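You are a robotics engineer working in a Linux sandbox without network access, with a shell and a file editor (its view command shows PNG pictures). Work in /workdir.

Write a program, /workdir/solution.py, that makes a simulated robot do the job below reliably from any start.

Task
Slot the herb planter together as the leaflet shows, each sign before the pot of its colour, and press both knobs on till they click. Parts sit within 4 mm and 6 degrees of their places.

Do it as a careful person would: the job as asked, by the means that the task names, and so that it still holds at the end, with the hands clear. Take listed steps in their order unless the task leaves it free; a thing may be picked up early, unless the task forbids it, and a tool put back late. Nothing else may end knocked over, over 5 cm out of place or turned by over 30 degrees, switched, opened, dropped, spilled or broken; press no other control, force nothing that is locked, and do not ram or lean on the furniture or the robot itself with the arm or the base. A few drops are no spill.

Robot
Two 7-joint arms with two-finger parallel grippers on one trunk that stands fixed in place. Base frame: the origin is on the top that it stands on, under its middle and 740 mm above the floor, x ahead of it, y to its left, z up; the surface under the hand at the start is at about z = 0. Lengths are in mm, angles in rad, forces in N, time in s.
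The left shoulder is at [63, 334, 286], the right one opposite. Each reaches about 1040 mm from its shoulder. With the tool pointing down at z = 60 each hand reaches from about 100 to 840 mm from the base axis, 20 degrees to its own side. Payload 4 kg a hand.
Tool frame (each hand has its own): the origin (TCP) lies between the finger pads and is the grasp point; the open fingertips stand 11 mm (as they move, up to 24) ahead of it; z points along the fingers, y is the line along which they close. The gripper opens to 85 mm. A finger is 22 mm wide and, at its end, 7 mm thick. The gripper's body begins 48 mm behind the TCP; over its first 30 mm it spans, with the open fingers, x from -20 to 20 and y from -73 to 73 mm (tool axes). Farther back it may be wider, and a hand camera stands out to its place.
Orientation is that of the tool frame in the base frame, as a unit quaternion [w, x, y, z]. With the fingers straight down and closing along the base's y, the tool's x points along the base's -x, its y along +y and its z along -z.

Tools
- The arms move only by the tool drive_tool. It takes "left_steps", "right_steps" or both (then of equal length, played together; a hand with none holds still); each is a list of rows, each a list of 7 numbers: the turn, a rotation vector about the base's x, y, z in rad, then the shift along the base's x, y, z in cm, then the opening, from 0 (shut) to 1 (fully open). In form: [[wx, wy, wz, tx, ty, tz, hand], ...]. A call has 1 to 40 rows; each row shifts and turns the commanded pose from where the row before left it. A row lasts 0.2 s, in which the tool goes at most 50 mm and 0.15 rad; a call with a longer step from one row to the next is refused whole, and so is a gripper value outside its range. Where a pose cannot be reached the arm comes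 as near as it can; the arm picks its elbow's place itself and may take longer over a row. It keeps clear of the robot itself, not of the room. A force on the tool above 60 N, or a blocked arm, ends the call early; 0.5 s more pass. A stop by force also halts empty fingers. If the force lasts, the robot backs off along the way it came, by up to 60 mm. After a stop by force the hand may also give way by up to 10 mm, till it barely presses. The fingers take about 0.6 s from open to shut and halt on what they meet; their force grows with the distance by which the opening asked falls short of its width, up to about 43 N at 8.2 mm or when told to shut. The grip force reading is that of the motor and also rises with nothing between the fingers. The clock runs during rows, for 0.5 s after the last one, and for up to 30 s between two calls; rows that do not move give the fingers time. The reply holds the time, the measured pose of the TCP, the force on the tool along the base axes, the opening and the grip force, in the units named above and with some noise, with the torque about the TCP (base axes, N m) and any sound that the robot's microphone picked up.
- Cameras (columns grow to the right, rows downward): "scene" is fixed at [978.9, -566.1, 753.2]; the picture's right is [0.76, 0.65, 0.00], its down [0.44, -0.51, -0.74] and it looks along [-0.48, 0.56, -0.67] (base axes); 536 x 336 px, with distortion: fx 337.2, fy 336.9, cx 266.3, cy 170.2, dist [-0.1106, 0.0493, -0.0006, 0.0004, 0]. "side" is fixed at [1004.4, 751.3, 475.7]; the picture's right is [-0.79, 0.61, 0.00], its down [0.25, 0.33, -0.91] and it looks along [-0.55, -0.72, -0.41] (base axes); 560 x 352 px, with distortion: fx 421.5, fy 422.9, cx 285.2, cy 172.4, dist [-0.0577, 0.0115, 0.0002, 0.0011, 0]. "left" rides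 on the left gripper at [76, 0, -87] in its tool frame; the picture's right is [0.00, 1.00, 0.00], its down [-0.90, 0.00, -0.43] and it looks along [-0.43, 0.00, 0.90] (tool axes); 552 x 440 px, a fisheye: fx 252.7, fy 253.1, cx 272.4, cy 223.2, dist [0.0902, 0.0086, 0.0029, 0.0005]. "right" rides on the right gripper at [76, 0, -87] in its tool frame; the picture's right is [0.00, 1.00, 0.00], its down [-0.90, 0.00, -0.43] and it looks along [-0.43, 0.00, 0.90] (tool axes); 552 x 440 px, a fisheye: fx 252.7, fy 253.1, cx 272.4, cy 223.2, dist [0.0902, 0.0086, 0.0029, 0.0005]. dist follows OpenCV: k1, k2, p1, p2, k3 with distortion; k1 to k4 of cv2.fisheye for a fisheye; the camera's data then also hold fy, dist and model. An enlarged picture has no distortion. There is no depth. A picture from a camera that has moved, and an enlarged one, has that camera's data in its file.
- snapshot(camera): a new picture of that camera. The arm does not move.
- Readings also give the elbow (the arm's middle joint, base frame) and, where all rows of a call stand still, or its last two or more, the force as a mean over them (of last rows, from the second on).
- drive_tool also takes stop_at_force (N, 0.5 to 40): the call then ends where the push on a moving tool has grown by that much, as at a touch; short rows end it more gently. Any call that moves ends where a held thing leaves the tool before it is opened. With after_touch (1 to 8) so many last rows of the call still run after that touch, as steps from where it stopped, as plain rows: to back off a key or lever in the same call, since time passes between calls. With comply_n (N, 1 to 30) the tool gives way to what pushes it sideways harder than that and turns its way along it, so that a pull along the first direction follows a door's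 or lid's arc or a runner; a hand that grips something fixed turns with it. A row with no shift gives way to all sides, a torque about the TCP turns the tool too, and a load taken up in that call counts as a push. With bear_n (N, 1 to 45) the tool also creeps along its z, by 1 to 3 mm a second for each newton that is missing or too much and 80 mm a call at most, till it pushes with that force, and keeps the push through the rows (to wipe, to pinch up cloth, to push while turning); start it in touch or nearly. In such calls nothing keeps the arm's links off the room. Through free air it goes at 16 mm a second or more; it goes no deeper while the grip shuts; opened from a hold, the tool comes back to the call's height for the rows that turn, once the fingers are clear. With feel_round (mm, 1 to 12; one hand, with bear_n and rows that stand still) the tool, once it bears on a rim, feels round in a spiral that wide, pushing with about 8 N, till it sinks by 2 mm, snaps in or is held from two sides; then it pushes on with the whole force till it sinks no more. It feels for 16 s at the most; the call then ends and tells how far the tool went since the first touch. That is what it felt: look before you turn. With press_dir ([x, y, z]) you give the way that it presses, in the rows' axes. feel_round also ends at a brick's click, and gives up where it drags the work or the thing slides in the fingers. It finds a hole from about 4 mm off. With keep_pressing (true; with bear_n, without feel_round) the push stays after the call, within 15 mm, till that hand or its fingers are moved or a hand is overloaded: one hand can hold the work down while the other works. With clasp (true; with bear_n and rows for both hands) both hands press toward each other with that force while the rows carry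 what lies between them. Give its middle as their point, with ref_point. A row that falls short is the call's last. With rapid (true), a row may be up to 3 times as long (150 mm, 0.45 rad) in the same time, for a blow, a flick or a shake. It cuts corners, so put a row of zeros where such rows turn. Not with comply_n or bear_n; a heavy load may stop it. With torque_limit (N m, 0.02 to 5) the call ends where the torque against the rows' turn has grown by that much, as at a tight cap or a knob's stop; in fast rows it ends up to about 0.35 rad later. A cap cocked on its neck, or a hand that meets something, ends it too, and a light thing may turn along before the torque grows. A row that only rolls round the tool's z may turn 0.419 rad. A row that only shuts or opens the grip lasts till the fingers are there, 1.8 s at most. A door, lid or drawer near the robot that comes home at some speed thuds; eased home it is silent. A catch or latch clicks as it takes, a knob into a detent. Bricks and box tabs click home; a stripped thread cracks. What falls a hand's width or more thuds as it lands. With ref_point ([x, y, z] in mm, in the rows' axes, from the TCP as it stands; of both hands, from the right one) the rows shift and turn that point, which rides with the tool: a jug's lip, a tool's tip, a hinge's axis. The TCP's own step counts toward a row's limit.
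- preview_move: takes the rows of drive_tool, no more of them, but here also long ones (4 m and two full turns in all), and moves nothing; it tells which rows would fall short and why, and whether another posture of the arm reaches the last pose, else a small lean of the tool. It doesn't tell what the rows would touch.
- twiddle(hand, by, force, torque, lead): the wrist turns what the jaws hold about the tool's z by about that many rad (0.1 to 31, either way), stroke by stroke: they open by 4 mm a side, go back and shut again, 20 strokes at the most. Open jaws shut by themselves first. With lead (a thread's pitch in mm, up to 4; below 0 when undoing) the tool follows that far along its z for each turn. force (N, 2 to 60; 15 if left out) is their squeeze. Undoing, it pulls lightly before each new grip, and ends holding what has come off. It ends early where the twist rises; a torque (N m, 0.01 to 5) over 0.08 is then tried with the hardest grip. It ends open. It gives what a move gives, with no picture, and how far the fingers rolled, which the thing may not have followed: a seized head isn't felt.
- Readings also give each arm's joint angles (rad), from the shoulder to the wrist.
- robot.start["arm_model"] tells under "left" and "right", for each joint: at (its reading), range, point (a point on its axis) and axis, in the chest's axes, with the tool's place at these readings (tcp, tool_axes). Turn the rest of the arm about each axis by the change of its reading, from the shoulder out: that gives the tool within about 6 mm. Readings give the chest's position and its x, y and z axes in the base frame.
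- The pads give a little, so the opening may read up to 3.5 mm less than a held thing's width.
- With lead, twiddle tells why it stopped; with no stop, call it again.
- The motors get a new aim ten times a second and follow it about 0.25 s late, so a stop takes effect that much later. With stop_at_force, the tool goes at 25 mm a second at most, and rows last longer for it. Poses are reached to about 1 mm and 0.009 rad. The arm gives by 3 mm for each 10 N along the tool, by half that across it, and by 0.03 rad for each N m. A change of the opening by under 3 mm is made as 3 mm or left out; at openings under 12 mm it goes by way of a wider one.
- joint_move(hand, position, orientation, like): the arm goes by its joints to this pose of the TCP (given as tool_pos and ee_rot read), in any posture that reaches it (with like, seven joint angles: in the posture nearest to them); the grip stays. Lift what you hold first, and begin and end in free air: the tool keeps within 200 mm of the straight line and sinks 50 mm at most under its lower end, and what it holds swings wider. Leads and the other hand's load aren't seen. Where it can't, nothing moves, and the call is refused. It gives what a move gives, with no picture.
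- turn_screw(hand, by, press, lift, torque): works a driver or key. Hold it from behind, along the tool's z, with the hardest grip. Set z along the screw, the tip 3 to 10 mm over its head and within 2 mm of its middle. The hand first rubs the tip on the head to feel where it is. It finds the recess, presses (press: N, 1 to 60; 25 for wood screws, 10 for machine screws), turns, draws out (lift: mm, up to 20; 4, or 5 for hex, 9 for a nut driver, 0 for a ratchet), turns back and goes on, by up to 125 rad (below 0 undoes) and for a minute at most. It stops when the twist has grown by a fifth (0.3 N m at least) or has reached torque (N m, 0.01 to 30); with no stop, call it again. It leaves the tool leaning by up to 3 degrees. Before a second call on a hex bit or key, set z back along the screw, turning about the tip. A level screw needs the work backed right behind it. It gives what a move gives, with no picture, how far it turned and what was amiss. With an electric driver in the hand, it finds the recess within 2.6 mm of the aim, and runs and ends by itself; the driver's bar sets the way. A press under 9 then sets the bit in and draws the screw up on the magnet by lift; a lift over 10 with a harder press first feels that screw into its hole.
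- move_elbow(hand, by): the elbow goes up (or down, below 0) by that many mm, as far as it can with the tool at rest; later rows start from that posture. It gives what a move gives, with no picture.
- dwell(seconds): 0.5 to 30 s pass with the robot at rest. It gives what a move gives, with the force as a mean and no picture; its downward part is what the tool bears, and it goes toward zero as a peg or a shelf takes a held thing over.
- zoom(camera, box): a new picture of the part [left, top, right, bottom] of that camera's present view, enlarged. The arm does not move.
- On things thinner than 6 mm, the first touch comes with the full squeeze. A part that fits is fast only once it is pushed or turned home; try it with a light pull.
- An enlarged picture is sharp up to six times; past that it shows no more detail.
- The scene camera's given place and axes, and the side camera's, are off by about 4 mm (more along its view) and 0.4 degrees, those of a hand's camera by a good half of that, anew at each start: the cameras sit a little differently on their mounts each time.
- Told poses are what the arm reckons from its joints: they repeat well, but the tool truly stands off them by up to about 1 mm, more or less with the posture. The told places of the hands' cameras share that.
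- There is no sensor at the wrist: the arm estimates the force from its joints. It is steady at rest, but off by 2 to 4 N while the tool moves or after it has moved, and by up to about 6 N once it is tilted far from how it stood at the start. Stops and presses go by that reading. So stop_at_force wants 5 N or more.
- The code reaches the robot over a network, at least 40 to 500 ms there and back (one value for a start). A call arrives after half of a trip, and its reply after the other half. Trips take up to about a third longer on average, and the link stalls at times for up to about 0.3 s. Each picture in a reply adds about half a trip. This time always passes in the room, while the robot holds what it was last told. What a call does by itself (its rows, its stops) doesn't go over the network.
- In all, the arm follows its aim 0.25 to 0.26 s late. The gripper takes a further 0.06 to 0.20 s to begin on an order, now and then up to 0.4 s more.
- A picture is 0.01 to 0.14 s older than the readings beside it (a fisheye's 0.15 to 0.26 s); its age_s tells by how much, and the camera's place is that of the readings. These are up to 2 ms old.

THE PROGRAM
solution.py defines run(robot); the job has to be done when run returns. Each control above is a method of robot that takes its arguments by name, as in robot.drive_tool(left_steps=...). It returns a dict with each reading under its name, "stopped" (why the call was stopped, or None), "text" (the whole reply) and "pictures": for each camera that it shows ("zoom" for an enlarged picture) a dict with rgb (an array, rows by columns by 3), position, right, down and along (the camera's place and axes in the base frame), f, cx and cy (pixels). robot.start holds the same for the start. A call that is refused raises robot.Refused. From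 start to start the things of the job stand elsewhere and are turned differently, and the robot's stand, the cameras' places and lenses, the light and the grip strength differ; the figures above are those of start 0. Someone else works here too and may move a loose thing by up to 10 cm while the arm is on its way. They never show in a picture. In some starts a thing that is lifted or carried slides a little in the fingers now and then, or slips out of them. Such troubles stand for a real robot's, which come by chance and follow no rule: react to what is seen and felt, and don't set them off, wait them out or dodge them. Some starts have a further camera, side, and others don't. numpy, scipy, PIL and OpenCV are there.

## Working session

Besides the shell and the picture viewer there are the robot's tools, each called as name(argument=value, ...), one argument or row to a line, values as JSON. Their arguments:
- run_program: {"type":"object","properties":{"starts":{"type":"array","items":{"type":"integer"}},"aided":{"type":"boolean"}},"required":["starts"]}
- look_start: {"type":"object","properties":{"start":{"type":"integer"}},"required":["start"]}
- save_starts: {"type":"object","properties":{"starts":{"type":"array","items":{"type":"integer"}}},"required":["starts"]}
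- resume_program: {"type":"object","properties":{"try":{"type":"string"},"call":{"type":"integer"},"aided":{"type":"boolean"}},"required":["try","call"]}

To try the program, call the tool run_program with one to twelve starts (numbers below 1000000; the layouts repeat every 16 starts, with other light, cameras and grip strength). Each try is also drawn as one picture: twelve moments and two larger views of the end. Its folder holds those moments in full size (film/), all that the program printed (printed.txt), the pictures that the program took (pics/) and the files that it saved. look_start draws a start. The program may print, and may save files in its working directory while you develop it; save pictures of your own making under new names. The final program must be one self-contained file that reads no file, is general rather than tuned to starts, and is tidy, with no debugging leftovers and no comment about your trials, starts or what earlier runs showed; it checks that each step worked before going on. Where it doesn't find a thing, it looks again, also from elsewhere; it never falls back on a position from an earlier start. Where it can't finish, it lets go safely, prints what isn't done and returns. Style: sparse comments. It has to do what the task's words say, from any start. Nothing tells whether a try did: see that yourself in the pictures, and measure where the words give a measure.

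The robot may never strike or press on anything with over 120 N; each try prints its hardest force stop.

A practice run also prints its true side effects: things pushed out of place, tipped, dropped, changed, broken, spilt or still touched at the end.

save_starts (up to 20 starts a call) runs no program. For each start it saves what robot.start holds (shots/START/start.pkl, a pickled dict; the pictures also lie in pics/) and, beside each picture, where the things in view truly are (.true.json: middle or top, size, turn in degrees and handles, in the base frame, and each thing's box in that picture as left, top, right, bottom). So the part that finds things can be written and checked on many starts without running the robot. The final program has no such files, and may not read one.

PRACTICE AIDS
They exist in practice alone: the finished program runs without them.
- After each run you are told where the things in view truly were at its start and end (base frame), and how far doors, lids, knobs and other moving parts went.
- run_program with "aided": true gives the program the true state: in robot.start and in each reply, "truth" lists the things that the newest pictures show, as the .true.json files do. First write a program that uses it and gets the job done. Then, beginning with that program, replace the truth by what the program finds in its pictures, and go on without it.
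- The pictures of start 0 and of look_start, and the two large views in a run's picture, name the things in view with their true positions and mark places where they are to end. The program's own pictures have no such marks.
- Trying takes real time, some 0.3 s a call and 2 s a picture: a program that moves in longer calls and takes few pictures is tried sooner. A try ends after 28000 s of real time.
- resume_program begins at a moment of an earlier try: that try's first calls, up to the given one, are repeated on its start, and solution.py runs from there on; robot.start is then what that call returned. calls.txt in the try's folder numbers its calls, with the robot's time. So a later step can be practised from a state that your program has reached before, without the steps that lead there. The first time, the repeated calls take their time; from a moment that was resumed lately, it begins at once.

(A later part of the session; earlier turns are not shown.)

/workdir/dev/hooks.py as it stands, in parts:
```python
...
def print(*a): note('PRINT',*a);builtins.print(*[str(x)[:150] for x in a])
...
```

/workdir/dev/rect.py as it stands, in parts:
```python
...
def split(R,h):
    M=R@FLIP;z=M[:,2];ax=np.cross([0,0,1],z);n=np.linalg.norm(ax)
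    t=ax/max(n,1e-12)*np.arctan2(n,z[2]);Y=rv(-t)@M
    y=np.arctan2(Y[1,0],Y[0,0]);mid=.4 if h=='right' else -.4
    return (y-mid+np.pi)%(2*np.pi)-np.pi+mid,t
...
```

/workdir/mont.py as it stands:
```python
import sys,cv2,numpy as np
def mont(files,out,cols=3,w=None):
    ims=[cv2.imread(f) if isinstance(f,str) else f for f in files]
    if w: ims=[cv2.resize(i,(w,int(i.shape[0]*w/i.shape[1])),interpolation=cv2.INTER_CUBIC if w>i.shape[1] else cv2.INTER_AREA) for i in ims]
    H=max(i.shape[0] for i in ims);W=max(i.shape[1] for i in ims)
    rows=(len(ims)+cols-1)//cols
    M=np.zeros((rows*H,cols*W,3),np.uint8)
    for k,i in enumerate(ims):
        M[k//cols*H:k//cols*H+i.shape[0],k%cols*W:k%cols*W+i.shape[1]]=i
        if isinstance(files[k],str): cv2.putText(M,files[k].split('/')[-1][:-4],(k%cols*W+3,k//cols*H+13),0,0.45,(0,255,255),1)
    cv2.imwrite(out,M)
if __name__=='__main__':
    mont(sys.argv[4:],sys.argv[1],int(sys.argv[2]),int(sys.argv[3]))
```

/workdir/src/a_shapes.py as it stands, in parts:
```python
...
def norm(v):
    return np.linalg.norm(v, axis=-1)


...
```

```bash
cd /workdir && cmp solution.py old/solution_v7_final.py && echo same; ls runs/030_start1029 | head -20; ls dev; sed -n 1,80p dev/tools.py
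```

```text
same
calls.txt
film
film.png
pics
printed.txt
solution.py
chain.py
colours.py
drops.py
drops_high.py
events.py
flip.py
hooks.py
knobs.py
log.py
lying.py
mv.py
notes.py
o.sh
rect.py
seek.py
seekall.sh
stats.py
sub.py
tools.py
v1.py
x0.py
import sys,json,glob,pickle,time,os
sys.path.insert(0,'/workdir')
from mont import mont
for _f in sorted(glob.glob('/workdir/src/*.py')): exec(compile(open(_f).read(),_f,'exec'))
np.set_printoptions(precision=2,suppress=True,linewidth=170)
def load(f):
    p={k:(np.array(v) if isinstance(v,list) else v) for k,v in json.load(open(f[:-4]+'.json')).items()};p['rgb']=cv2.imread(f)[...,::-1];return p
def mk(kind,c,yaw,colour=None):
    p=Part(kind,colour);p.T=shift(*c)@turn(Z,yaw);return p
def overlay(view,parts,scene=(),s=2,gam=.8):
    im=cv2.resize((255*(view.rgb[...,::-1]/255).clip(0,1)**gam).astype('u1'),None,fx=s,fy=s,interpolation=cv2.INTER_CUBIC)
    for o in outlines([view],parts,scene,1):
        off,w=o.match(.35)
        for p,k in zip(o.pixel,w/np.maximum(o.length,1e-6)):
            cv2.circle(im,tuple(np.round(((p+.5)*s-.5)*16).astype(int)),14,(0,255,0) if k>.4 else (0,0,255),-1,cv2.LINE_AA,4)
    return im
def desc(T): return f'{T[:3,3]} yaw {heading(T):.2f} up {np.degrees(T[:2,2])}'
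def rect(v,T,ur,vr,s=4,grid=10,gam=.7):
    u=np.arange(ur[0],ur[1],1/s);w=np.arange(vr[1],vr[0],-1/s);uu,vv=np.meshgrid(u,w)
    im=v.sample(v.project(apply(T,np.stack([uu,vv,0*uu],-1)))[0]);im=np.ascontiguousarray((255*(im[...,::-1]/255)**gam).astype('u1'));o=im.copy()
    for a in np.arange(np.ceil(ur[0]/grid)*grid,ur[1],grid):
        x=int(round((a-ur[0])*s));cv2.line(o,(x,0),(x,9999),(255,255,0),1);cv2.putText(im,'%g'%a,(x+2,10),0,.35,(0,255,255))
    for a in np.arange(np.ceil(vr[0]/grid)*grid,vr[1],grid):
        y=int(round((vr[1]-a)*s));cv2.line(o,(0,y),(9999,y),(255,255,0),1);cv2.putText(im,'%g'%a,(0,y-2),0,.35,(0,255,255))
    return cv2.addWeighted(im,.8,o,.2,0)
def dirs(n):
    n=str(n)
    if '/' in n: return [n]
    a,_,b=n.partition('.');return sorted(glob.glob(f'/workdir/runs/{int(a):03d}_'+(f'*start{b}' if b else '*')),key=lambda d:int(d.split('start')[-1].split('_')[0]))
class Run:
    def __init__(s,n):
        s.dir=dirs(n)[0];s.log=pickle.load(open(s.dir+'/log.pkl','rb'));s.dbg=pickle.load(open(s.dir+'/dbg.pkl','rb'))
        fs=sorted(glob.glob(s.dir+'/pics/*_zoom.png'),key=lambda f:int(os.path.basename(f).split('_')[0]))
        s.files=dict(zip([l[0] for l in s.log if l[1]=='zoom'],fs))
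    def state(s,n): return next(l[3] for l in s.log[n::-1] if 'left_tool_pos' in l[3])
    def tool(s,n,h):
        st=s.state(n);w,*q=st[h+'_ee_rot'];return pose(Rotation.from_quat([*q,w]).as_matrix(),st[h+'_tool_pos'])
    def view(s,n,T=None):
        st=s.state(n);v=View(s.log[n][2]['camera'],load(s.files[n]),np.eye(4),[(gripper_shape(round(st[h+'_opening'])),s.tool(n,h)) for h in HANDS]);v.n=n
        if T is not None:v.T=T.copy()
        return v
    def case(s,i):
        tag,n,vs,ps=s.dbg[i];views=[s.view(k,T) for k,c,T in vs];scene=[];parts=[]
        for kind,col,T,a in ps:
            p=Part(kind,col);p.T=T.copy();scene.append(p)
            if a:parts.append(p)
        return views,parts,scene
    def show(s,idx,out='/tmp/a.png',cols=4,w=490):
        ims=[]
        for i in idx:
            views,parts,scene=s.case(i)
            for v in views:
                im=overlay(v,parts,scene);cv2.putText(im,f'{i} {s.dbg[i][0]} {v.camera} {v.n}',(5,28),0,1,(0,255,255),2);ims.append(im)
        mont(ims,out,cols,w)
def note(*a): print(*a)
def dbg(tag,views,parts,scene,info=''): print(tag,np.round(info,2));LAST[:]=[views,parts,scene]
LAST=[]
class Fake:
    class Refused(Exception):pass
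    def __init__(s,n=0): s.start=pickle.load(open(f'/workdir/shots/{n}/start.pkl','rb'))
def true_job(tr,n=0):
    j=Job(Fake(n));o=j.order
    for p,i in zip([j.floor,*o],[0,1,3,2,4,5,7,9,11,8,10,12,6,13,14]):
        t=tr[i];p.T=shift(*t['centre'])@turn(Z,t['yaw'])@shift(z=-p.shape.hi[2]/2)
    for k in j.kits:k[0].T=k[1].T@inv(k[1].stored)
    return j
def replay(r,i):
    """A Job whose things and pictures are those of a logged case."""
    views,parts,scene=r.case(i);j=Job(Fake());j.things=scene;j.look=lambda *a,**k:views;return j,views,parts
def true_of(r,n,p):
    c=apply(p.T,(0,0,p.shape.hi[2]/2));t=min((t for t in r.state(n)['truth'] if p.kind in t['name'] and 'board' not in t['name']),key=lambda t:norm(c-t['centre']))
    return f"err {c-t['centre']} tilt {angle(p.T[:3,2],Z):.0f}/{t.get('tilt')}"
def job_at(r,i):
    """A Job with the things where a logged case had them, and that case's part."""
    views,parts,scene=r.case(i);j=Job(Fake(int(r.dir.split('start')[-1])%16));left=list(j.things);me=None
    for p in scene[len(parts):]+parts:
        q=next(t for t in left if t.name==p.name);left.remove(q);q.T=p.T;me=q
    j.look=lambda *a,**k:views
    return j,me,views
def last(r,tag): return max(i for i,d in enumerate(r.dbg) if d[0]==tag)
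```

View /workdir/runs/030_start1029/film.png

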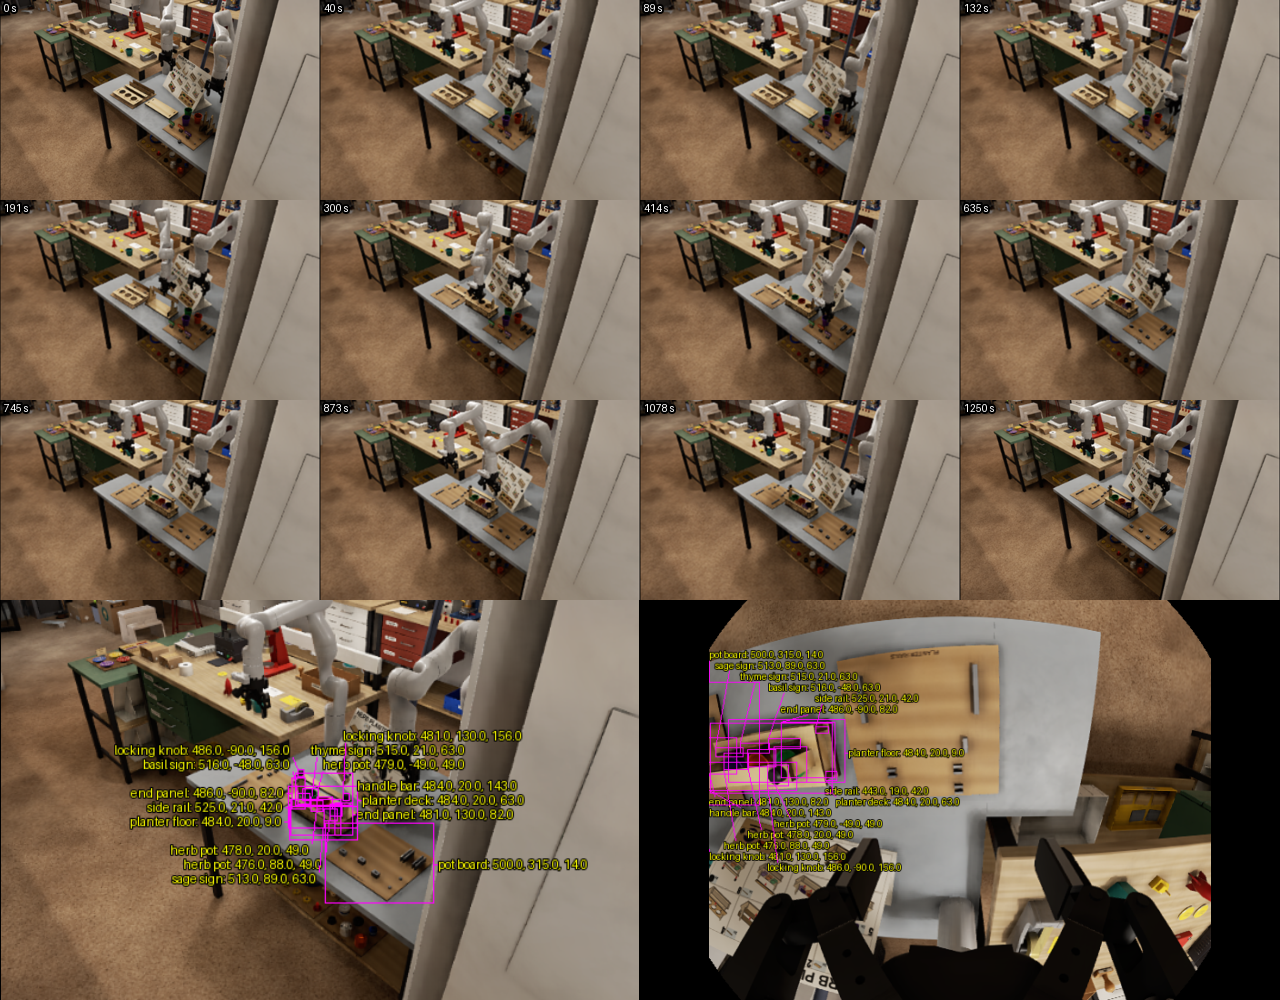

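View /workdir/runs/030_start1023/film.png

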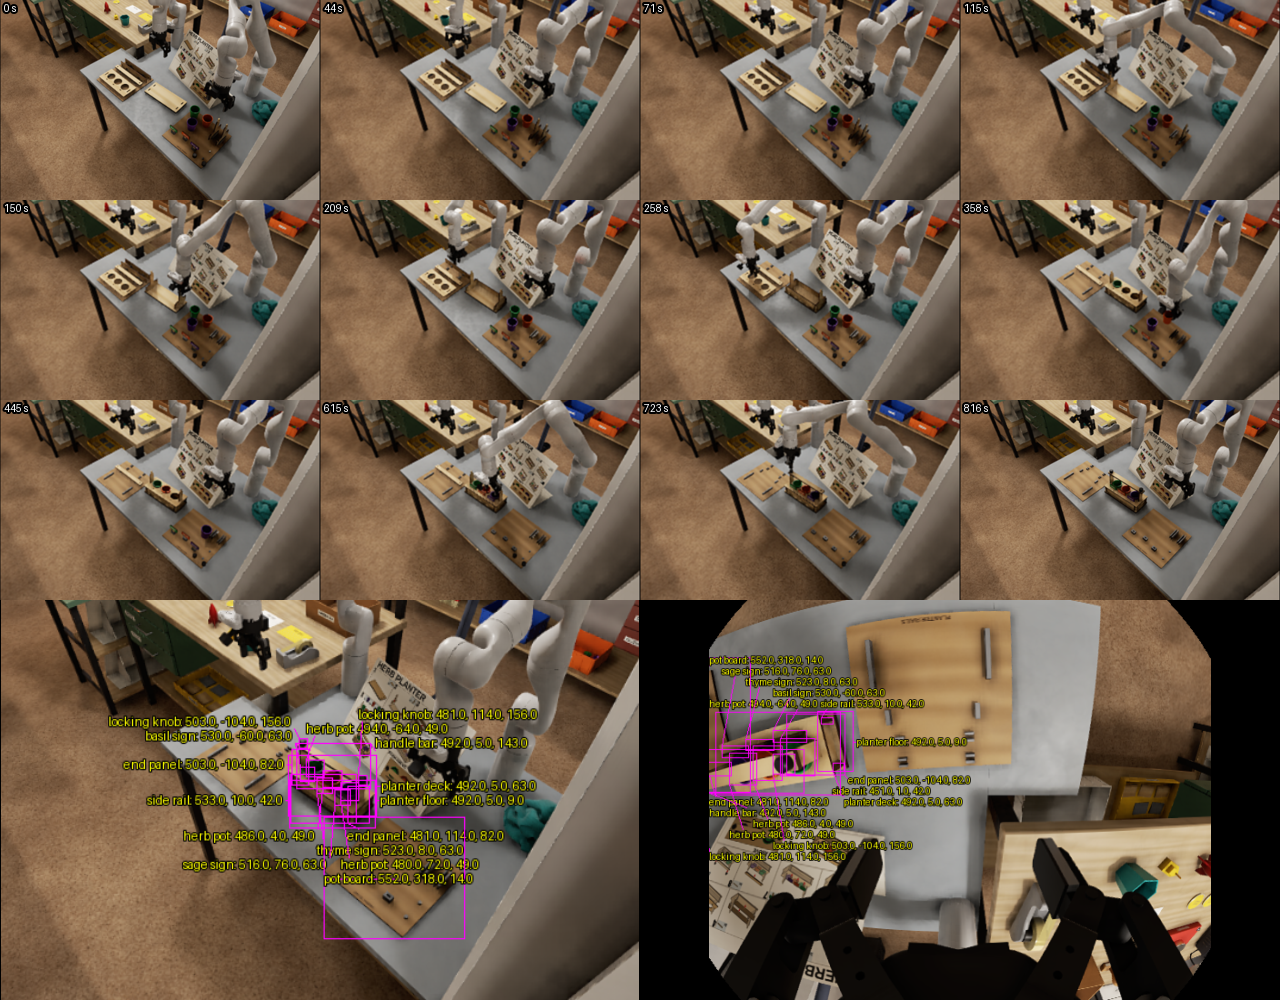

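```bash
cd /workdir && cat > /tmp/ends.py <<'E'
import numpy as np
# floor, panel, rail, panel, rail, deck, bar, pot, basil, pot, thyme, pot, sage, knob, knob : x y z yaw
D={
1020:"412 30 9 93;418 -80 82 93;372 28 42 93;407 140 82 93;453 32 42 93;412 30 63 93;413 30 143 93;410 -39 49 48;446 -37 63 93;406 29 49 48;443 32 63 93;402 97 49 33;439 100 63 92;407 140 156 0;418 -80 156 0",
1021:"565 30 9 93;571 -80 82 93;524 28 42 93;559 140 82 93;606 32 42 93;565 30 63 93;565 30 143 93;562 -39 49 48;600 -37 63 93;559 30 49 63;597 31 63 93;555 97 49 48;593 99 63 93;571 -80 156 0;559 140 156 0",
1022:"495 16 9 119;549 -80 82 119;460 -4 42 119;442 112 82 119;531 36 42 119;496 16 63 119;495 16 143 119;523 -47 49 75;556 -29 63 119;490 13 49 44;523 31 63 119;458 72 49 44;490 90 63 119;442 112 156 0;549 -80 156 0",
1023:"492 5 9 96;503 -104 82 96;451 1 42 96;481 114 82 96;533 10 42 96;492 5 63 96;492 5 143 96;494 -64 49 71;530 -60 63 96;486 4 49 66;523 8 63 96;480 72 49 35;516 76 63 96;503 -104 156 0;481 114 156 0",
1024:"435 -26 9 90;435 -136 82 90;394 -26 42 90;436 84 82 90;476 -26 42 90;436 -25 63 90;435 -26 143 90;429 -93 49 60;466 -93 63 90;429 -25 49 45;467 -25 63 89;430 43 49 29;467 43 63 90;435 -136 156 0;436 84 156 0",
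1025:"495 29 9 67;452 -72 82 67;458 45 42 67;539 130 82 67;533 13 42 67;496 29 63 67;496 29 143 67;463 -31 49 82;497 -46 63 67;490 31 49 37;525 16 63 67;517 94 49 22;551 78 63 67;540 130 156 0;452 -72 156 0",
1026:"501 39 9 80;481 -69 82 79;460 47 42 80;521 148 82 79;541 32 42 80;501 39 63 80;501 39 143 80;484 -26 49 35;520 -33 63 79;496 41 49 49;532 33 63 80;508 107 49 35;544 101 63 80;481 -69 156 0;521 148 156 0",
1027:"525 26 9 103;551 -82 82 103;486 16 42 103;500 133 82 103;565 35 42 103;526 25 63 103;525 26 143 103;536 -42 49 58;572 -34 63 104;520 24 49 58;556 33 63 103;505 90 49 59;540 99 63 103;551 -82 156 0;500 133 156 0",
1028:"515 5 9 114;560 -96 82 114;478 -12 42 -66;471 105 82 114;553 22 42 -66;516 5 63 114;516 5 143 -66;539 -60 49 69;572 -45 63 114;511 2 49 54;544 17 63 114;483 64 49 69;517 79 63 115;560 -96 156 0;471 105 156 0",
1029:"484 20 9 91;486 -90 82 91;443 19 42 91;481 130 82 91;525 21 42 91;484 20 63 91;484 20 143 91;479 -49 49 61;516 -48 63 92;478 20 49 46;515 21 63 92;476 88 49 46;513 89 63 91;481 130 156 0;486 -90 156 0"}
W=np.array([(-110,0,82),(0,41,42),(110,0,82),(0,-41,42),(0,0,63),(0,0,143),(-68,6,49),(-68,-31,63),(0,6,49),(0,-31,63),(68,6,49),(68,-31,63),(110,0,156),(110,0,156)],float)
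for k,s in D.items():
    a=np.array([r.split() for r in s.split(';')],float);t=np.radians(a[0,3]);R=np.array([[np.cos(t),np.sin(t)],[-np.sin(t),np.cos(t)]])
    p=np.c_[(a[1:,:2]-a[0,:2])@R.T,a[1:,2]];both=p[-1,0]*p[-2,0]<0;p[-2:,0]=abs(p[-2:,0])
    y=abs((a[1:,3]-a[0,3]+90)%180-90)[[0,1,2,3,4,5,7,9,11]]
    print(k,'max off %.1f mm, %.0f deg'%(np.linalg.norm(p-W,axis=1).max(),y.max()),'knobs at both ends',both)
E
python3 /tmp/ends.py; head -3 runs/030_start1029/calls.txt | cut -c1-220; for d in runs/030_*; do echo $d click $(grep -ci click $d/calls.txt) thud $(grep -ci thud $d/calls.txt) left $(grep -ci 'left the tool' $d/calls.txt); done; cat runs/030_start1029/printed.txt; ls runs/030_start1029/pics | wc -l
```

```text
1020 max off 1.0 mm, 1 deg knobs at both ends True
1021 max off 1.2 mm, 0 deg knobs at both ends True
1022 max off 1.3 mm, 0 deg knobs at both ends True
1023 max off 1.1 mm, 0 deg knobs at both ends True
1024 max off 1.4 mm, 1 deg knobs at both ends True
1025 max off 2.0 mm, 0 deg knobs at both ends True
1026 max off 1.3 mm, 1 deg knobs at both ends True
1027 max off 1.7 mm, 1 deg knobs at both ends True
1028 max off 1.9 mm, 1 deg knobs at both ends True
1029 max off 1.1 mm, 1 deg knobs at both ends True
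1 1.2 s drive_tool
2 9.3 s joint_move
3 11.0 s drive_tool
runs/030_start1020 click 0 thud 0 left 0
runs/030_start1021 click 0 thud 0 left 0
runs/030_start1022 click 0 thud 0 left 0
runs/030_start1023 click 0 thud 0 left 0
runs/030_start1024 click 0 thud 0 left 0
runs/030_start1025 click 0 thud 0 left 0
runs/030_start1026 click 0 thud 0 left 0
runs/030_start1027 click 0 thud 0 left 0
runs/030_start1028 click 0 thud 0 left 0
runs/030_start1029 click 0 thud 0 left 0
knob: the knob has moved
knob: the knob is not where it was
knob: the knob is not where it was
The planter is assembled and both knobs have clicked.
1834
```

```bash
cd /workdir && wc -l src/*.py && cat src/e_bench.py
```

```text
  344 src/a_shapes.py
  322 src/b_fit.py
  242 src/c_rig.py
  270 src/d_plan.py
  440 src/e_bench.py
  314 src/f_job.py
 1932 total
# ---------------------------------------------------------------- where things are

LOOKOUTS = ((490, 330, 320), (580, 190, 290), (400, 430, 290))
ASIDE = (400, 470, 390)
FOUND, SURE = 0.4, 0.6
IN_HAND = (0.7, 3, 0.7), (2, 0.5, 2)
KNOB_TURNS = [turn(Z, yaw) @ turn(X, tilt) for tilt, step in ((0, 360), (20, 90), (90, 45), (180, 360))
              for yaw in range(0, 360, step)]
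CORNERS = np.array(list(product((-1, 1), (-1, 1), (0,))))


def lookout(hand, place=LOOKOUTS[0]):
    return downward(np.multiply(place, (1, 1 if hand == "left" else -1, 1)), 0)


def as_one(parts):
    whole = copy(parts[0])
    whole.shape = joined(parts)
    return whole


def move_along(parts, T):
    """Moves parts together, so that the first comes to the given pose."""
    motion = T @ inv(parts[0].T)
    for part in parts:
        part.T = motion @ part.T


def arch(poses, heights):
    """Four waypoints that keep a straight path above the given heights; none if it is already."""
    if (heights <= poses[:, 2, 3]).all():
        return []
    top = heights.max()
    first, last = np.flatnonzero(heights > top - 25)[[0, -1]]

    def foot(slope):
        share = np.arange(len(slope)) / max(len(slope), 1)
        return ((slope - share * top) / (1 - share)).max() if len(slope) else top

    stops = [(0, foot(heights[:first])), (first, top), (last, top), (-1, foot(heights[:last:-1]))]
    return [shift(z=max(0, height - poses[k, 2, 3])) @ poses[k] for k, height in stops]


def strewn(part, centre, yaw):
    """Many ways in which a part may lie round a place; a good share lies close by and along the given yaw."""
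    shape, count = part.shape, 24000 if part.kind == "knob" else 72000
    ranges = RANDOM.choice([(50, 50, 0, 0.1), (130, 130, 0, 1), (130, 130, 0, 1)], count)
    spread = RANDOM.uniform(-ranges, ranges)
    tilts = RANDOM.normal(0, RANDOM.choice((0, 0, 0.3, 1), (count, 1)) * (shape.levers.min() / shape.levers) ** 0.6)
    yaws = np.radians(yaw) + np.pi * (spread[:, 3] + RANDOM.integers(2, size=count))
    poses = RANDOM.choice(resting_turns(part.kind), count)
    poses[:, :3, :3] = rot(np.outer(yaws, Z)) @ rot(tilts) @ poses[:, :3, :3]
    poses[:, :3, 3] = centre + spread[:, :3] - poses[:, :3, :3] @ shape.middle
    return poses


class Bench:
    """Keeps track of the things on the table and moves the hands among them."""

    def __init__(self, robot):
        self.rig = Rig(robot)
        self.cameras = list(self.rig.lenses)
        self.floor, self.leaflet = Part("floor"), Part("leaflet")
        self.panels = [Part("panel", None, (x, 0, 7), (u, 66, 6)) for x, u in ((-110, 62.5), (110, 110.5))]
        rails = [Part("rail", None, (0, y, 24), (0, v, 6)) for y, v in ((41, 76), (-41, 114))]
        self.deck, bar = Part("deck", None, (0, 0, 60), (0, -59.5, 20)), Part("bar", None, (0, 0, 138), (0, 33, 20))
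        pots = [Part("pot", colour, (x, 6, 18), (*place, 6))
                for colour, x, place in zip(COLOURS, (-68, 0, 68), ((-97.5, 90), (-9.5, 90), (-53.5, 14)))]
        signs = [Part("sign", colour, (x, -31, 36), (*place, 6))
                 for colour, x, place in zip(COLOURS, (-68, 0, 68), SIGN_STANDS)]
        knobs = [Part("knob", None, (x, 0, 147), (107, -56, 6)) for x in (-110, 110)]
        self.order = [*self.panels, *rails, self.deck, *pots, *signs, bar, *knobs]
        self.kits = [[Part("pot board"), *self.panels, *pots, *signs], [Part("rail board"), *rails, self.deck, bar]]
        self.things = [self.floor, self.leaflet, *(kit[0] for kit in self.kits), *self.order]
        self.built, self.lost = [self.floor], {}
        self.held = self.grasp = None

    def known(self, but=()):
        return [thing for thing in self.things if thing.T is not None and thing not in but]

    def relief(self, but):
        return Relief(np.vstack([np.zeros((1, 3))] + [thing.points for thing in self.known(but)]))

    def holds(self, hand):
        return self.held is not None and self.grasp.hand == hand

    def follow_hand(self):
        if self.held:
            self.held.T = self.rig.tool(self.grasp.hand) @ inv(self.grasp.tool)

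    def look(self, points, margin=15, cameras=None):
        self.follow_hand()
        return self.rig.views(self.cameras if cameras is None else cameras, points, margin)

    def route(self, hand, goal):
        """Waypoints that lead over whatever stands between the hand and the goal."""
        body = gripper_body(round(self.rig.opening(hand)), round(self.rig.jaws[hand]))[0][::5]
        if self.holds(hand):
            body = np.vstack([body, apply(inv(self.grasp.tool), self.held.shape.points[::3])])
        poses = np.array([self.rig.aim[hand], *self.rig.path(hand, [goal], 30)])
        heights = poses[:, 2, 3] + self.relief([self.held]).overlap(poses, body, 3)
        for clearance in (32, 22, 12) if self.holds(hand) else (14, 6):
            way = arch(poses, heights + clearance) + [goal]
            if np.isfinite(self.rig.effort(hand, np.array(way))).all():
                break
        return way

    def travel(self, hand, goal):
        self.rig.move(hand, *self.route(hand, goal), speed=120 if self.holds(hand) else 200, slack=25)
        self.follow_hand()

    def park(self, hand, place=LOOKOUTS[0]):
        rig, goal = self.rig, lookout(hand, place)
        if norm(apply(rig.tool(hand), 100 * X) - apply(goal, 100 * X)) < 8:
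            return
        self.travel(hand, goal)
        if not self.holds(hand):
            rig.grip(hand, 85)
            rig.relax(hand)

    def make_room(self, hand):
        """Takes the other hand out of the way; farther, if the arms have hindered each other."""
        self.park(other(hand), ASIDE if self.rig.crowded else LOOKOUTS[0])

    def plausibility(self, part, scene):
        """From 0 to 1: how far a part keeps out of other things, and rests on one unless it is held."""
        core = apply(part.T, part.shape.skin[::5, :3] - 2 * part.shape.skin[::5, 3:6])
        near = [t for t in scene if norm(t.middle - part.middle) < t.shape.radius + part.shape.radius]
        gaps = [core[:, 2]] + [t.shape.distance(apply(inv(t.T), core)) for t in near]
        clash = sum((gap < 0).mean() for gap in gaps)
        floating = part is not self.held and min(gap.min() for gap in gaps) > 9
        return max(0, 1 - 2 * clash) * (0.65 if floating else 1) * (1 if part.T[2, 2] > 0.7 else 0.93)

    def rating(self, views, part, scene):
        """From 0 to 1: how well the pictures bear a thing's pose out."""
        rating = agreement(views, [part], scene) * min(1, 0.3 + colour_agreement(views, part, scene))
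        if part.kind == "knob" and rating:
            nearest = min(views, key=lambda view: norm(view.eye - part.middle))
            rating *= 1 if end_matches(nearest, part) else 0.6
        return rating * self.plausibility(part, scene) if part.kind in PINCHES else rating

    def choose(self, views, part, scene, poses, turns, shifts, frame=None):
        """Fits a part from each pose and keeps the best, favouring the first; gives its rating."""
        results = []
        for T in poses:
            if all(part.shape.gap(T, done) > 1.2 for _, done in results):
                part.T, trial = T, [copy(view) for view in views]
                freedom = Freedom([part], turns, shifts, shift(*part.middle) if frame is None else frame)
                fit(trial, [part], [freedom, *self.leeway(trial, part)], scene, (1.5, 0.5))
                results.append((self.rating(trial, part, scene) - 0.03 * bool(results), part.T))
        note("    choose", part.name, np.array([r for r, _ in results]))  #dev
        rating, part.T = max(results, key=lambda result: result[0])
        return rating

    def leeway(self, views, part):
        """What is left of the cameras' errors; the nearer a camera is, the more it is trusted."""
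        return [Freedom([view], 0.02, 0.6 if norm(view.eye - part.middle) > 260 else 0.05, limit=3) for view in views]

    def confirm(self, part):
        """Takes a close look at a loose part; gives its rating, or 0 if it is not about where it should be."""
        shape, before, scene, views = part.shape, part.T, self.known([part]), self.look(part.points, 22)
        for span, count in ((8, 2), (min(25, shape.radius), 5)):
            guesses = around(shape, before, 500 * count ** 2, np.degrees(0.75 * span / shape.levers), span, before)
            poses = [part.T, *search(views, shape, guesses, tolerance=3 + span / 4, count=count)]
            if part.kind == "knob":
                poses += [shift(*apply(poses[1], shape.middle)) @ T @ shift(*-shape.middle) for T in KNOB_TURNS]
            rating = self.choose(views, part, scene, poses, np.degrees(3 / shape.radius), 2)
            if rating > SURE:
                break
        sunk = self.relief([part, self.held]).overlap(part.T[None], shape.hull, 0)[0] - 0.4
        part.T = shift(z=sunk * (0 < sunk < 2.5)) @ most_like(part, part.T, before) if rating > FOUND else before
        dbg("confirm " + part.name, views, [part], self.things, rating)  #dev
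        return rating if rating > FOUND else 0

    def tiles(self, near, size):
        """Places to look at, from each lookout in turn: the likeliest ones, then all over the table."""
        xs, ys = np.arange(230 + size, 780, 1.8 * size), np.arange(size - 580, 600, 1.8 * size)
        places = sorted([near * (1, 1, 0), *map(np.array, product(xs, ys, [0]))], key=lambda p: norm(p - near))
        for some, post in product((places[:4], places[4:]), LOOKOUTS):
            for hand in sorted(HANDS, key=lambda h: abs(self.rig.aim[h][1, 3])):
                self.park(hand, post)
            yield from some

    def find_group(self, parts, near, cameras):
        """Finds things that stand together, flat on the table."""
        whole, scene, flat = as_one(parts), self.known(parts), np.array([1, 1, 0])
        for centre in self.tiles(near, 200):
            views = self.look(centre + 190 * CORNERS, 12, cameras)
            if views:
                guesses = around(whole.shape, shift(*centre), 30000, 180 * Z, 200 * flat)
                poses = search(views, whole.shape, guesses, scene, Z, flat, tolerance=20, count=3)
                rating = self.choose(views, whole, scene, poses, (0.2, 0.2, 2), (4, 4, 2))
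                dbg("group " + whole.name, views, parts[:0], self.things, rating)  #dev
                if rating > FOUND:
                    return move_along(parts, shift(*whole.T[:2, 3]) @ turn(Z, heading(whole.T)))
        raise Missing(f"the {whole.name} was not found")

    def seek(self, part, centre, yaw):
        """Looks round a place for a part that may lie in any way; gives its rating, or 0 if it is not there."""
        shape, scene, relief = part.shape, self.known([part]), self.relief([part, self.held, self.leaflet])
        views = self.look(centre * (1, 1, 0) + 130 * CORNERS + 30 * Z, shape.radius / 2 + 20)
        if not views:
            return 0
        guesses, feet = strewn(part, centre, yaw), np.vstack([shape.hull, RANDOM.choice(shape.points, 40)])
        guesses[:, 2, 3] += relief.overlap(guesses, feet, 1) - 1.5

        def resting(poses):
            grounded = 0.4 + 0.6 * np.exp(-((relief.overlap(poses, feet, 1) - 2) / 8) ** 2)
            return grounded * ~self.behind_leaflet(apply_each(poses, shape.middle[None])[:, 0])

        poses = [T for known in (scene, ()) for T in
                 search(views, shape, guesses, known, tolerance=np.clip(shape.radius / 3, 7, 20), prior=resting)]
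        rating = self.choose(views, part, scene, poses + part.taken_from[-1:], 5, 3)
        dbg("loose " + part.name, views, [part], self.things, rating)  #dev
        return self.confirm(part) if rating > FOUND / 4 and not self.behind_leaflet(part.middle) else 0

    def behind_leaflet(self, points):
        local = 0 * points if self.leaflet.T is None else apply(inv(self.leaflet.T), points)
        return (np.abs(local[..., 0]) < self.leaflet.shape.hi[0]) & (local[..., 1] > 5)

    def find_loose(self, part, last):
        """Searches outward from a part's last pose; a doubtful find counts only when no better one turns up."""
        best, found = 0, None
        for count, centre in enumerate(self.tiles(apply(last, part.shape.middle), 130)):
            rating = self.seek(part, centre, heading(last))
            rating *= 0.6 ** sum(norm(part.middle - place) < 30 for place in part.missed_at if rating)
            if rating > best:
                best, found = rating, part.T
            part.T = found if best > SURE - 0.02 * count else None
            if part.T is not None:
                return
        raise Missing(f"the {part.name} was not found")

    def find_leaflet(self):
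        """The leaflet only matters as something to keep clear of."""
        sheet, flat, place = self.leaflet, np.array([1, 1, 0]), shift(300) @ turn(Z, 90)
        views = self.look(apply(place, sheet.shape.hull), 90)
        guesses = around(sheet.shape, place, 12000, 35 * Z, (130, 200, 0))
        poses = search(views, sheet.shape, guesses, self.known(), Z, flat, tolerance=20, count=3)
        rating = self.choose(views, sheet, self.known([sheet]), poses, 1, 3)
        dbg("leaflet", views, [sheet], self.things, rating)  #dev
        if rating < FOUND / 2:
            sheet.T = None
        else:
            self.rig.fence = sheet.T @ shift(0, *sheet.shape.hi[1:]), sheet.shape.hi[0]

    def register(self, views):
        """Moves views together till they show the floor where it is thought to be."""
        if not views:
            raise Trouble("the floor is out of sight")
        floor = copy(self.floor)
        guesses = around(floor.shape, floor.T, 10000, (0, 0, 3), (25, 25, 15))
        poses = search(views, floor.shape, guesses, turns=Z, tolerance=8, count=3)
        if self.choose(views, floor, [], poses, (0.3, 0.3, 1), 3) < FOUND:
            raise Trouble("the floor is not where it was")
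        offset, freedom = inv(floor.T) @ self.floor.T, Freedom(views, 0.03, 0.15, self.floor.T)
        freedom.move(np.r_[rotvec(offset[:3, :3]), offset[:3, 3]])
        return freedom

    def calibrate(self):
        """Measures how the cameras sit on their mounts, from looks at the floor from several sides."""
        rig, floor, looks, freedoms = self.rig, self.floor, {}, []
        for hand in HANDS:
            self.park(other(hand))
            bearing, looks[hand] = np.degrees(rig.arm(hand, downward(floor.middle, 0))[1]), []
            for yaw in (80, 0, -80):
                self.travel(hand, downward(floor.middle + 130 * Z, bearing / 2 + yaw) @ shift(-15))
                views = [v for x in (-70, 70) for v in self.look(apply(floor.T, (x, 0, 18)), 75, [hand])]
                freedoms.append(self.register(views))
                looks[hand] += views
            freedoms.append(Freedom(looks[hand], 0.05, 0.5, floor.T))
            self.park(hand)
        for camera in rig.fixed:
            with suppress(Trouble):
                views = self.look(floor.points, 35, [camera])
                freedoms.append(self.register(views))
                looks[camera] = views
        mounts = {c: Freedom(looks[c], *((0.25, 2.5) if c in HANDS else (0.4, 5))) for c in looks}
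        views = sum(looks.values(), [])
        fit(views, [floor], [*freedoms, *mounts.values(), Freedom([floor], 2 * Z, (6, 6, 0))], (), (1.0, 0.5, 0.3))
        dbg("calib", views, [floor], self.things, np.array([agreement([v], [floor]) for v in views]))  #dev
        note("  strain", np.array([np.abs(f.total / f.spread).max() for f in freedoms]))  #dev
        strained = any(np.abs(f.total / f.spread).max() > 15 for f in freedoms)
        trusted = [c for c in looks if min(agreement([view], [floor]) for view in looks[c]) > 0.7 * FOUND]
        if strained or not set(HANDS) <= set(trusted):
            raise Trouble("the cameras disagree about the floor")
        self.cameras = trusted
        for camera, mount in mounts.items():
            rig.mount[camera] = rig.mount[camera] @ mount.motion

    def sharpen_fixed_cameras(self):
        parts = [self.floor, *self.kits[0], *self.kits[1]]
        looks = {camera: [v for group in (self.built, *self.kits) for v in self.look(group[0].points, 40, [camera])]
                 for camera in self.cameras}
        freedoms = {c: Freedom(looks[c], *((0.02, 0.3) if c in HANDS else (0.3, 4))) for c in looks}
        boards = [Freedom(kit, Z, (2, 2, 0), kit[0].T) for kit in self.kits]
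        fit(sum(looks.values(), []), parts, [*freedoms.values(), *boards], self.known())
        dbg("sharpen", sum(looks.values(), []), parts, self.things, np.array([agreement([v], parts) for v in sum(looks.values(), [])]))  #dev
        for camera in set(looks) - set(HANDS):
            self.rig.mount[camera] = self.rig.mount[camera] @ freedoms[camera].motion

    def survey(self):
        for thing in self.things:
            thing.T = None
        for hand in HANDS:
            self.rig.move(hand, shift(z=max(0, LOOKOUTS[0][2] - self.rig.aim[hand][2, 3])) @ self.rig.aim[hand])
            self.rig.unwind(hand, lookout(hand))
        self.floor.T = shift(z=-100)
        self.find_group(self.built, MIDDLE, ["left"])
        if heading(self.floor.T) < 0:
            self.floor.T = self.floor.T @ turn(Z, 180)
        self.calibrate()
        for kit, side in zip(self.kits, (Y, -Y)):
            for part in kit:
                part.T = shift(z=-200) @ part.stored
            self.find_group(kit, MIDDLE + 300 * side, HANDS)
        self.sharpen_fixed_cameras()
        self.find_leaflet()

    def review(self):
        """Checks where everything is, and looks for whatever has moved."""
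        for hand in sorted(HANDS, key=lambda h: self.rig.aim[h][2, 3]):
            self.park(hand)
        for group in (self.built, *self.kits):
            views, before = self.look(np.vstack([part.points for part in group])), group[0].T
            fit(views, group, [Freedom(group, Z, (2, 2, 0), before), *self.leeway(views, group[0])], self.known())
            dbg("review", views, group, self.things, agreement(views, group, self.known()))  #dev
            if agreement(views, group, self.known()) < FOUND:
                self.find_group(group, group[0].middle, self.cameras)
                if group is self.built and self.deck not in group:
                    move_along(group, most_like(self.floor, self.floor.T, before))
        for part in self.known([self.held]):
            if part in self.order and not (self.stays(part) if part in self.built else self.confirm(part)):
                self.lose(part)
        for part in list(self.lost):
            self.find_loose(part, self.lost[part])
            del self.lost[part]

    def lose(self, part):
        self.unpack(part)
        self.built = [thing for thing in self.built if thing is not part]
        self.lost[part], part.T = part.T, None
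        if part is self.held:
            self.held = None

    def unpack(self, part):
        self.kits = [[thing for thing in kit if thing is not part] for kit in self.kits]

    def mates(self, part):
        """The points of a part that lead the way, and the places on the planter that take them."""
        x, y, _ = part.seat[:3, 3]
        tabs = [apply(panel.T, (0, 0, 150)) for panel in self.panels]
        if part.kind == "panel":
            return np.outer((-24, 24), Y), apply(self.floor.T, [(x, -24, 18), (x, 24, 18)])
        if part.kind == "rail":
            return np.outer((-110, 110), X), np.array([apply(panel.T, (0, y, 53)) for panel in self.panels])
        if part.kind in ("deck", "bar"):
            return np.outer((-110, 110), X), np.array(tabs)
        return np.zeros((1, 3)), np.array([tabs[int(x > 0)] if part.kind == "knob" else apply(self.deck.T, (x, y, 6))])

    def mouth(self, part):
        """A part's pose as it begins to enter its place."""
        tips, holes = self.mates(part)
        yaw = heading(self.floor.T)
        if len(tips) > 1:
            yaw = np.degrees(np.arctan2(*(holes[1] - holes[0])[1::-1]) - np.arctan2(*(tips[1] - tips[0])[1::-1]))
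        return shift(*holes.mean(0)) @ turn(Z, yaw)

    def refit_planter(self, views, focus):
        """Fits the planter, with the play of its joints, together with the part in the hand."""
        base = shift(*self.floor.T[:2, 3]) @ turn(Z, heading(self.floor.T))
        move_along(self.built, base)
        freedoms = [Freedom(self.built, (0.1, 0.1, 1), (2, 2, 0.7), base), *self.leeway(views, focus)]
        for part in self.built[1:]:
            if part.kind == "panel":
                freedoms.append(Freedom([part], (0.1, 1, 0.3), (0.2, 0.2, 0.1), part.T @ shift(z=11)))
            else:
                part.T = base @ part.seat
                freedoms.append(Freedom([part], (0.05 if part is self.deck else 0.5, 0.05, 0.2), (0.4, 0.4, 0.1)))
        if self.held:
            freedoms.append(Freedom([self.held], *IN_HAND, self.rig.tool(self.grasp.hand)))
        fit(views, self.built + [self.held] * bool(self.held), freedoms, self.known())
        borne_out, visible = np.transpose([support(views, [part], self.known()) for part in self.built])
        note("    planter", borne_out / (visible + 1), visible.round())  #dev
        return borne_out.sum() > FOUND * visible.sum() and (borne_out > FOUND / 2 * (visible - 100)).all()

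    def refit_held(self, views):
        """Measures how the part lies in the fingers; it may have slid along them."""
        part, tool = self.held, self.rig.tool(self.grasp.hand)
        before, scene, along = part.T, self.known([part]), X + Z
        for count, turns, shifts in ((1500, 8, 10), (15000, 90, 60)):
            guesses = around(part.shape, before, count, turns * Y, shifts * along, tool)
            poses = search(views, part.shape, guesses, (), Y, along, tool, 3 + shifts / 6, 2)
            rating = self.choose(views, part, scene, [before, *poses], *IN_HAND, tool)
            if rating > FOUND:
                break
        part.T = most_like(part, part.T, before)
        self.grasp = self.grasp._replace(tool=inv(part.T) @ tool)
        dbg("held " + part.name, views, [part], self.things, rating)  #dev
        if rating < FOUND / 2:
            raise Trouble(f"the {part.name} cannot be made out in the hand")

    def gauge(self):
        """Measures the held part and its place against each other."""
        part, hand = self.held, self.grasp.hand
        self.follow_hand()
        holes = self.mates(part)[1]
        views = self.look(np.vstack([part.points, holes]), 25, [hand])
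        for points in holes if np.ptp(holes, axis=0).max() > 100 else [holes]:
            views += self.look(points, 35, [hand])
        views += self.look(np.vstack([part.points, self.floor.points]), 10, [c for c in self.cameras if c != hand])
        self.refit_held(views)
        steady = self.refit_planter(views, part)
        dbg("gauge " + part.name, views, self.built + [part], self.things, np.array([agreement(views, self.built, self.known())] + [agreement([v], [part], self.known()) for v in views]))  #dev
        if not steady:
            raise Trouble("the planter is not where it was")
        self.grasp = self.grasp._replace(tool=inv(part.T) @ self.rig.tool(hand))

    def is_seated(self, part):
        """Looks at a part that was left in the planter, and notes how it lies."""
        seat, scene = self.floor.T @ part.seat, self.known([part])
        views = self.look(apply(seat, part.shape.hull), 25)
        guesses = around(part.shape, shift(z=8) @ seat, 2500, np.degrees(7 / part.shape.radius), (3, 3, 10))
        poses = [seat, *search(views, part.shape, guesses, tolerance=5, count=2)]
        rating = self.choose(views, part, scene, poses, 1.5, 1)
        part.T = most_like(part, part.T, seat)
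        off = inv(seat) @ part.T  #dev
        dbg("seated " + part.name, views, [part], self.things, np.r_[rating, off[:3, 3], np.degrees(rotvec(off[:3, :3]))])  #dev
        return rating > 0.7 * FOUND and self.at_seat(part)

    def at_seat(self, part):
        seat = self.floor.T @ part.seat
        twist = np.degrees(norm(rotvec((inv(seat) @ most_like(part, part.T, seat))[:3, :3])))
        return norm(part.middle - apply(seat, part.shape.middle)) < 3.2 and twist < (12 if part.kind == "knob" else 5.5)

    def stays(self, part):
        """Tells whether a part is still in its place; the deck locks the panels and rails in."""
        return (part.kind in ("panel", "rail") and self.deck in self.built) or self.is_seated(part)
```

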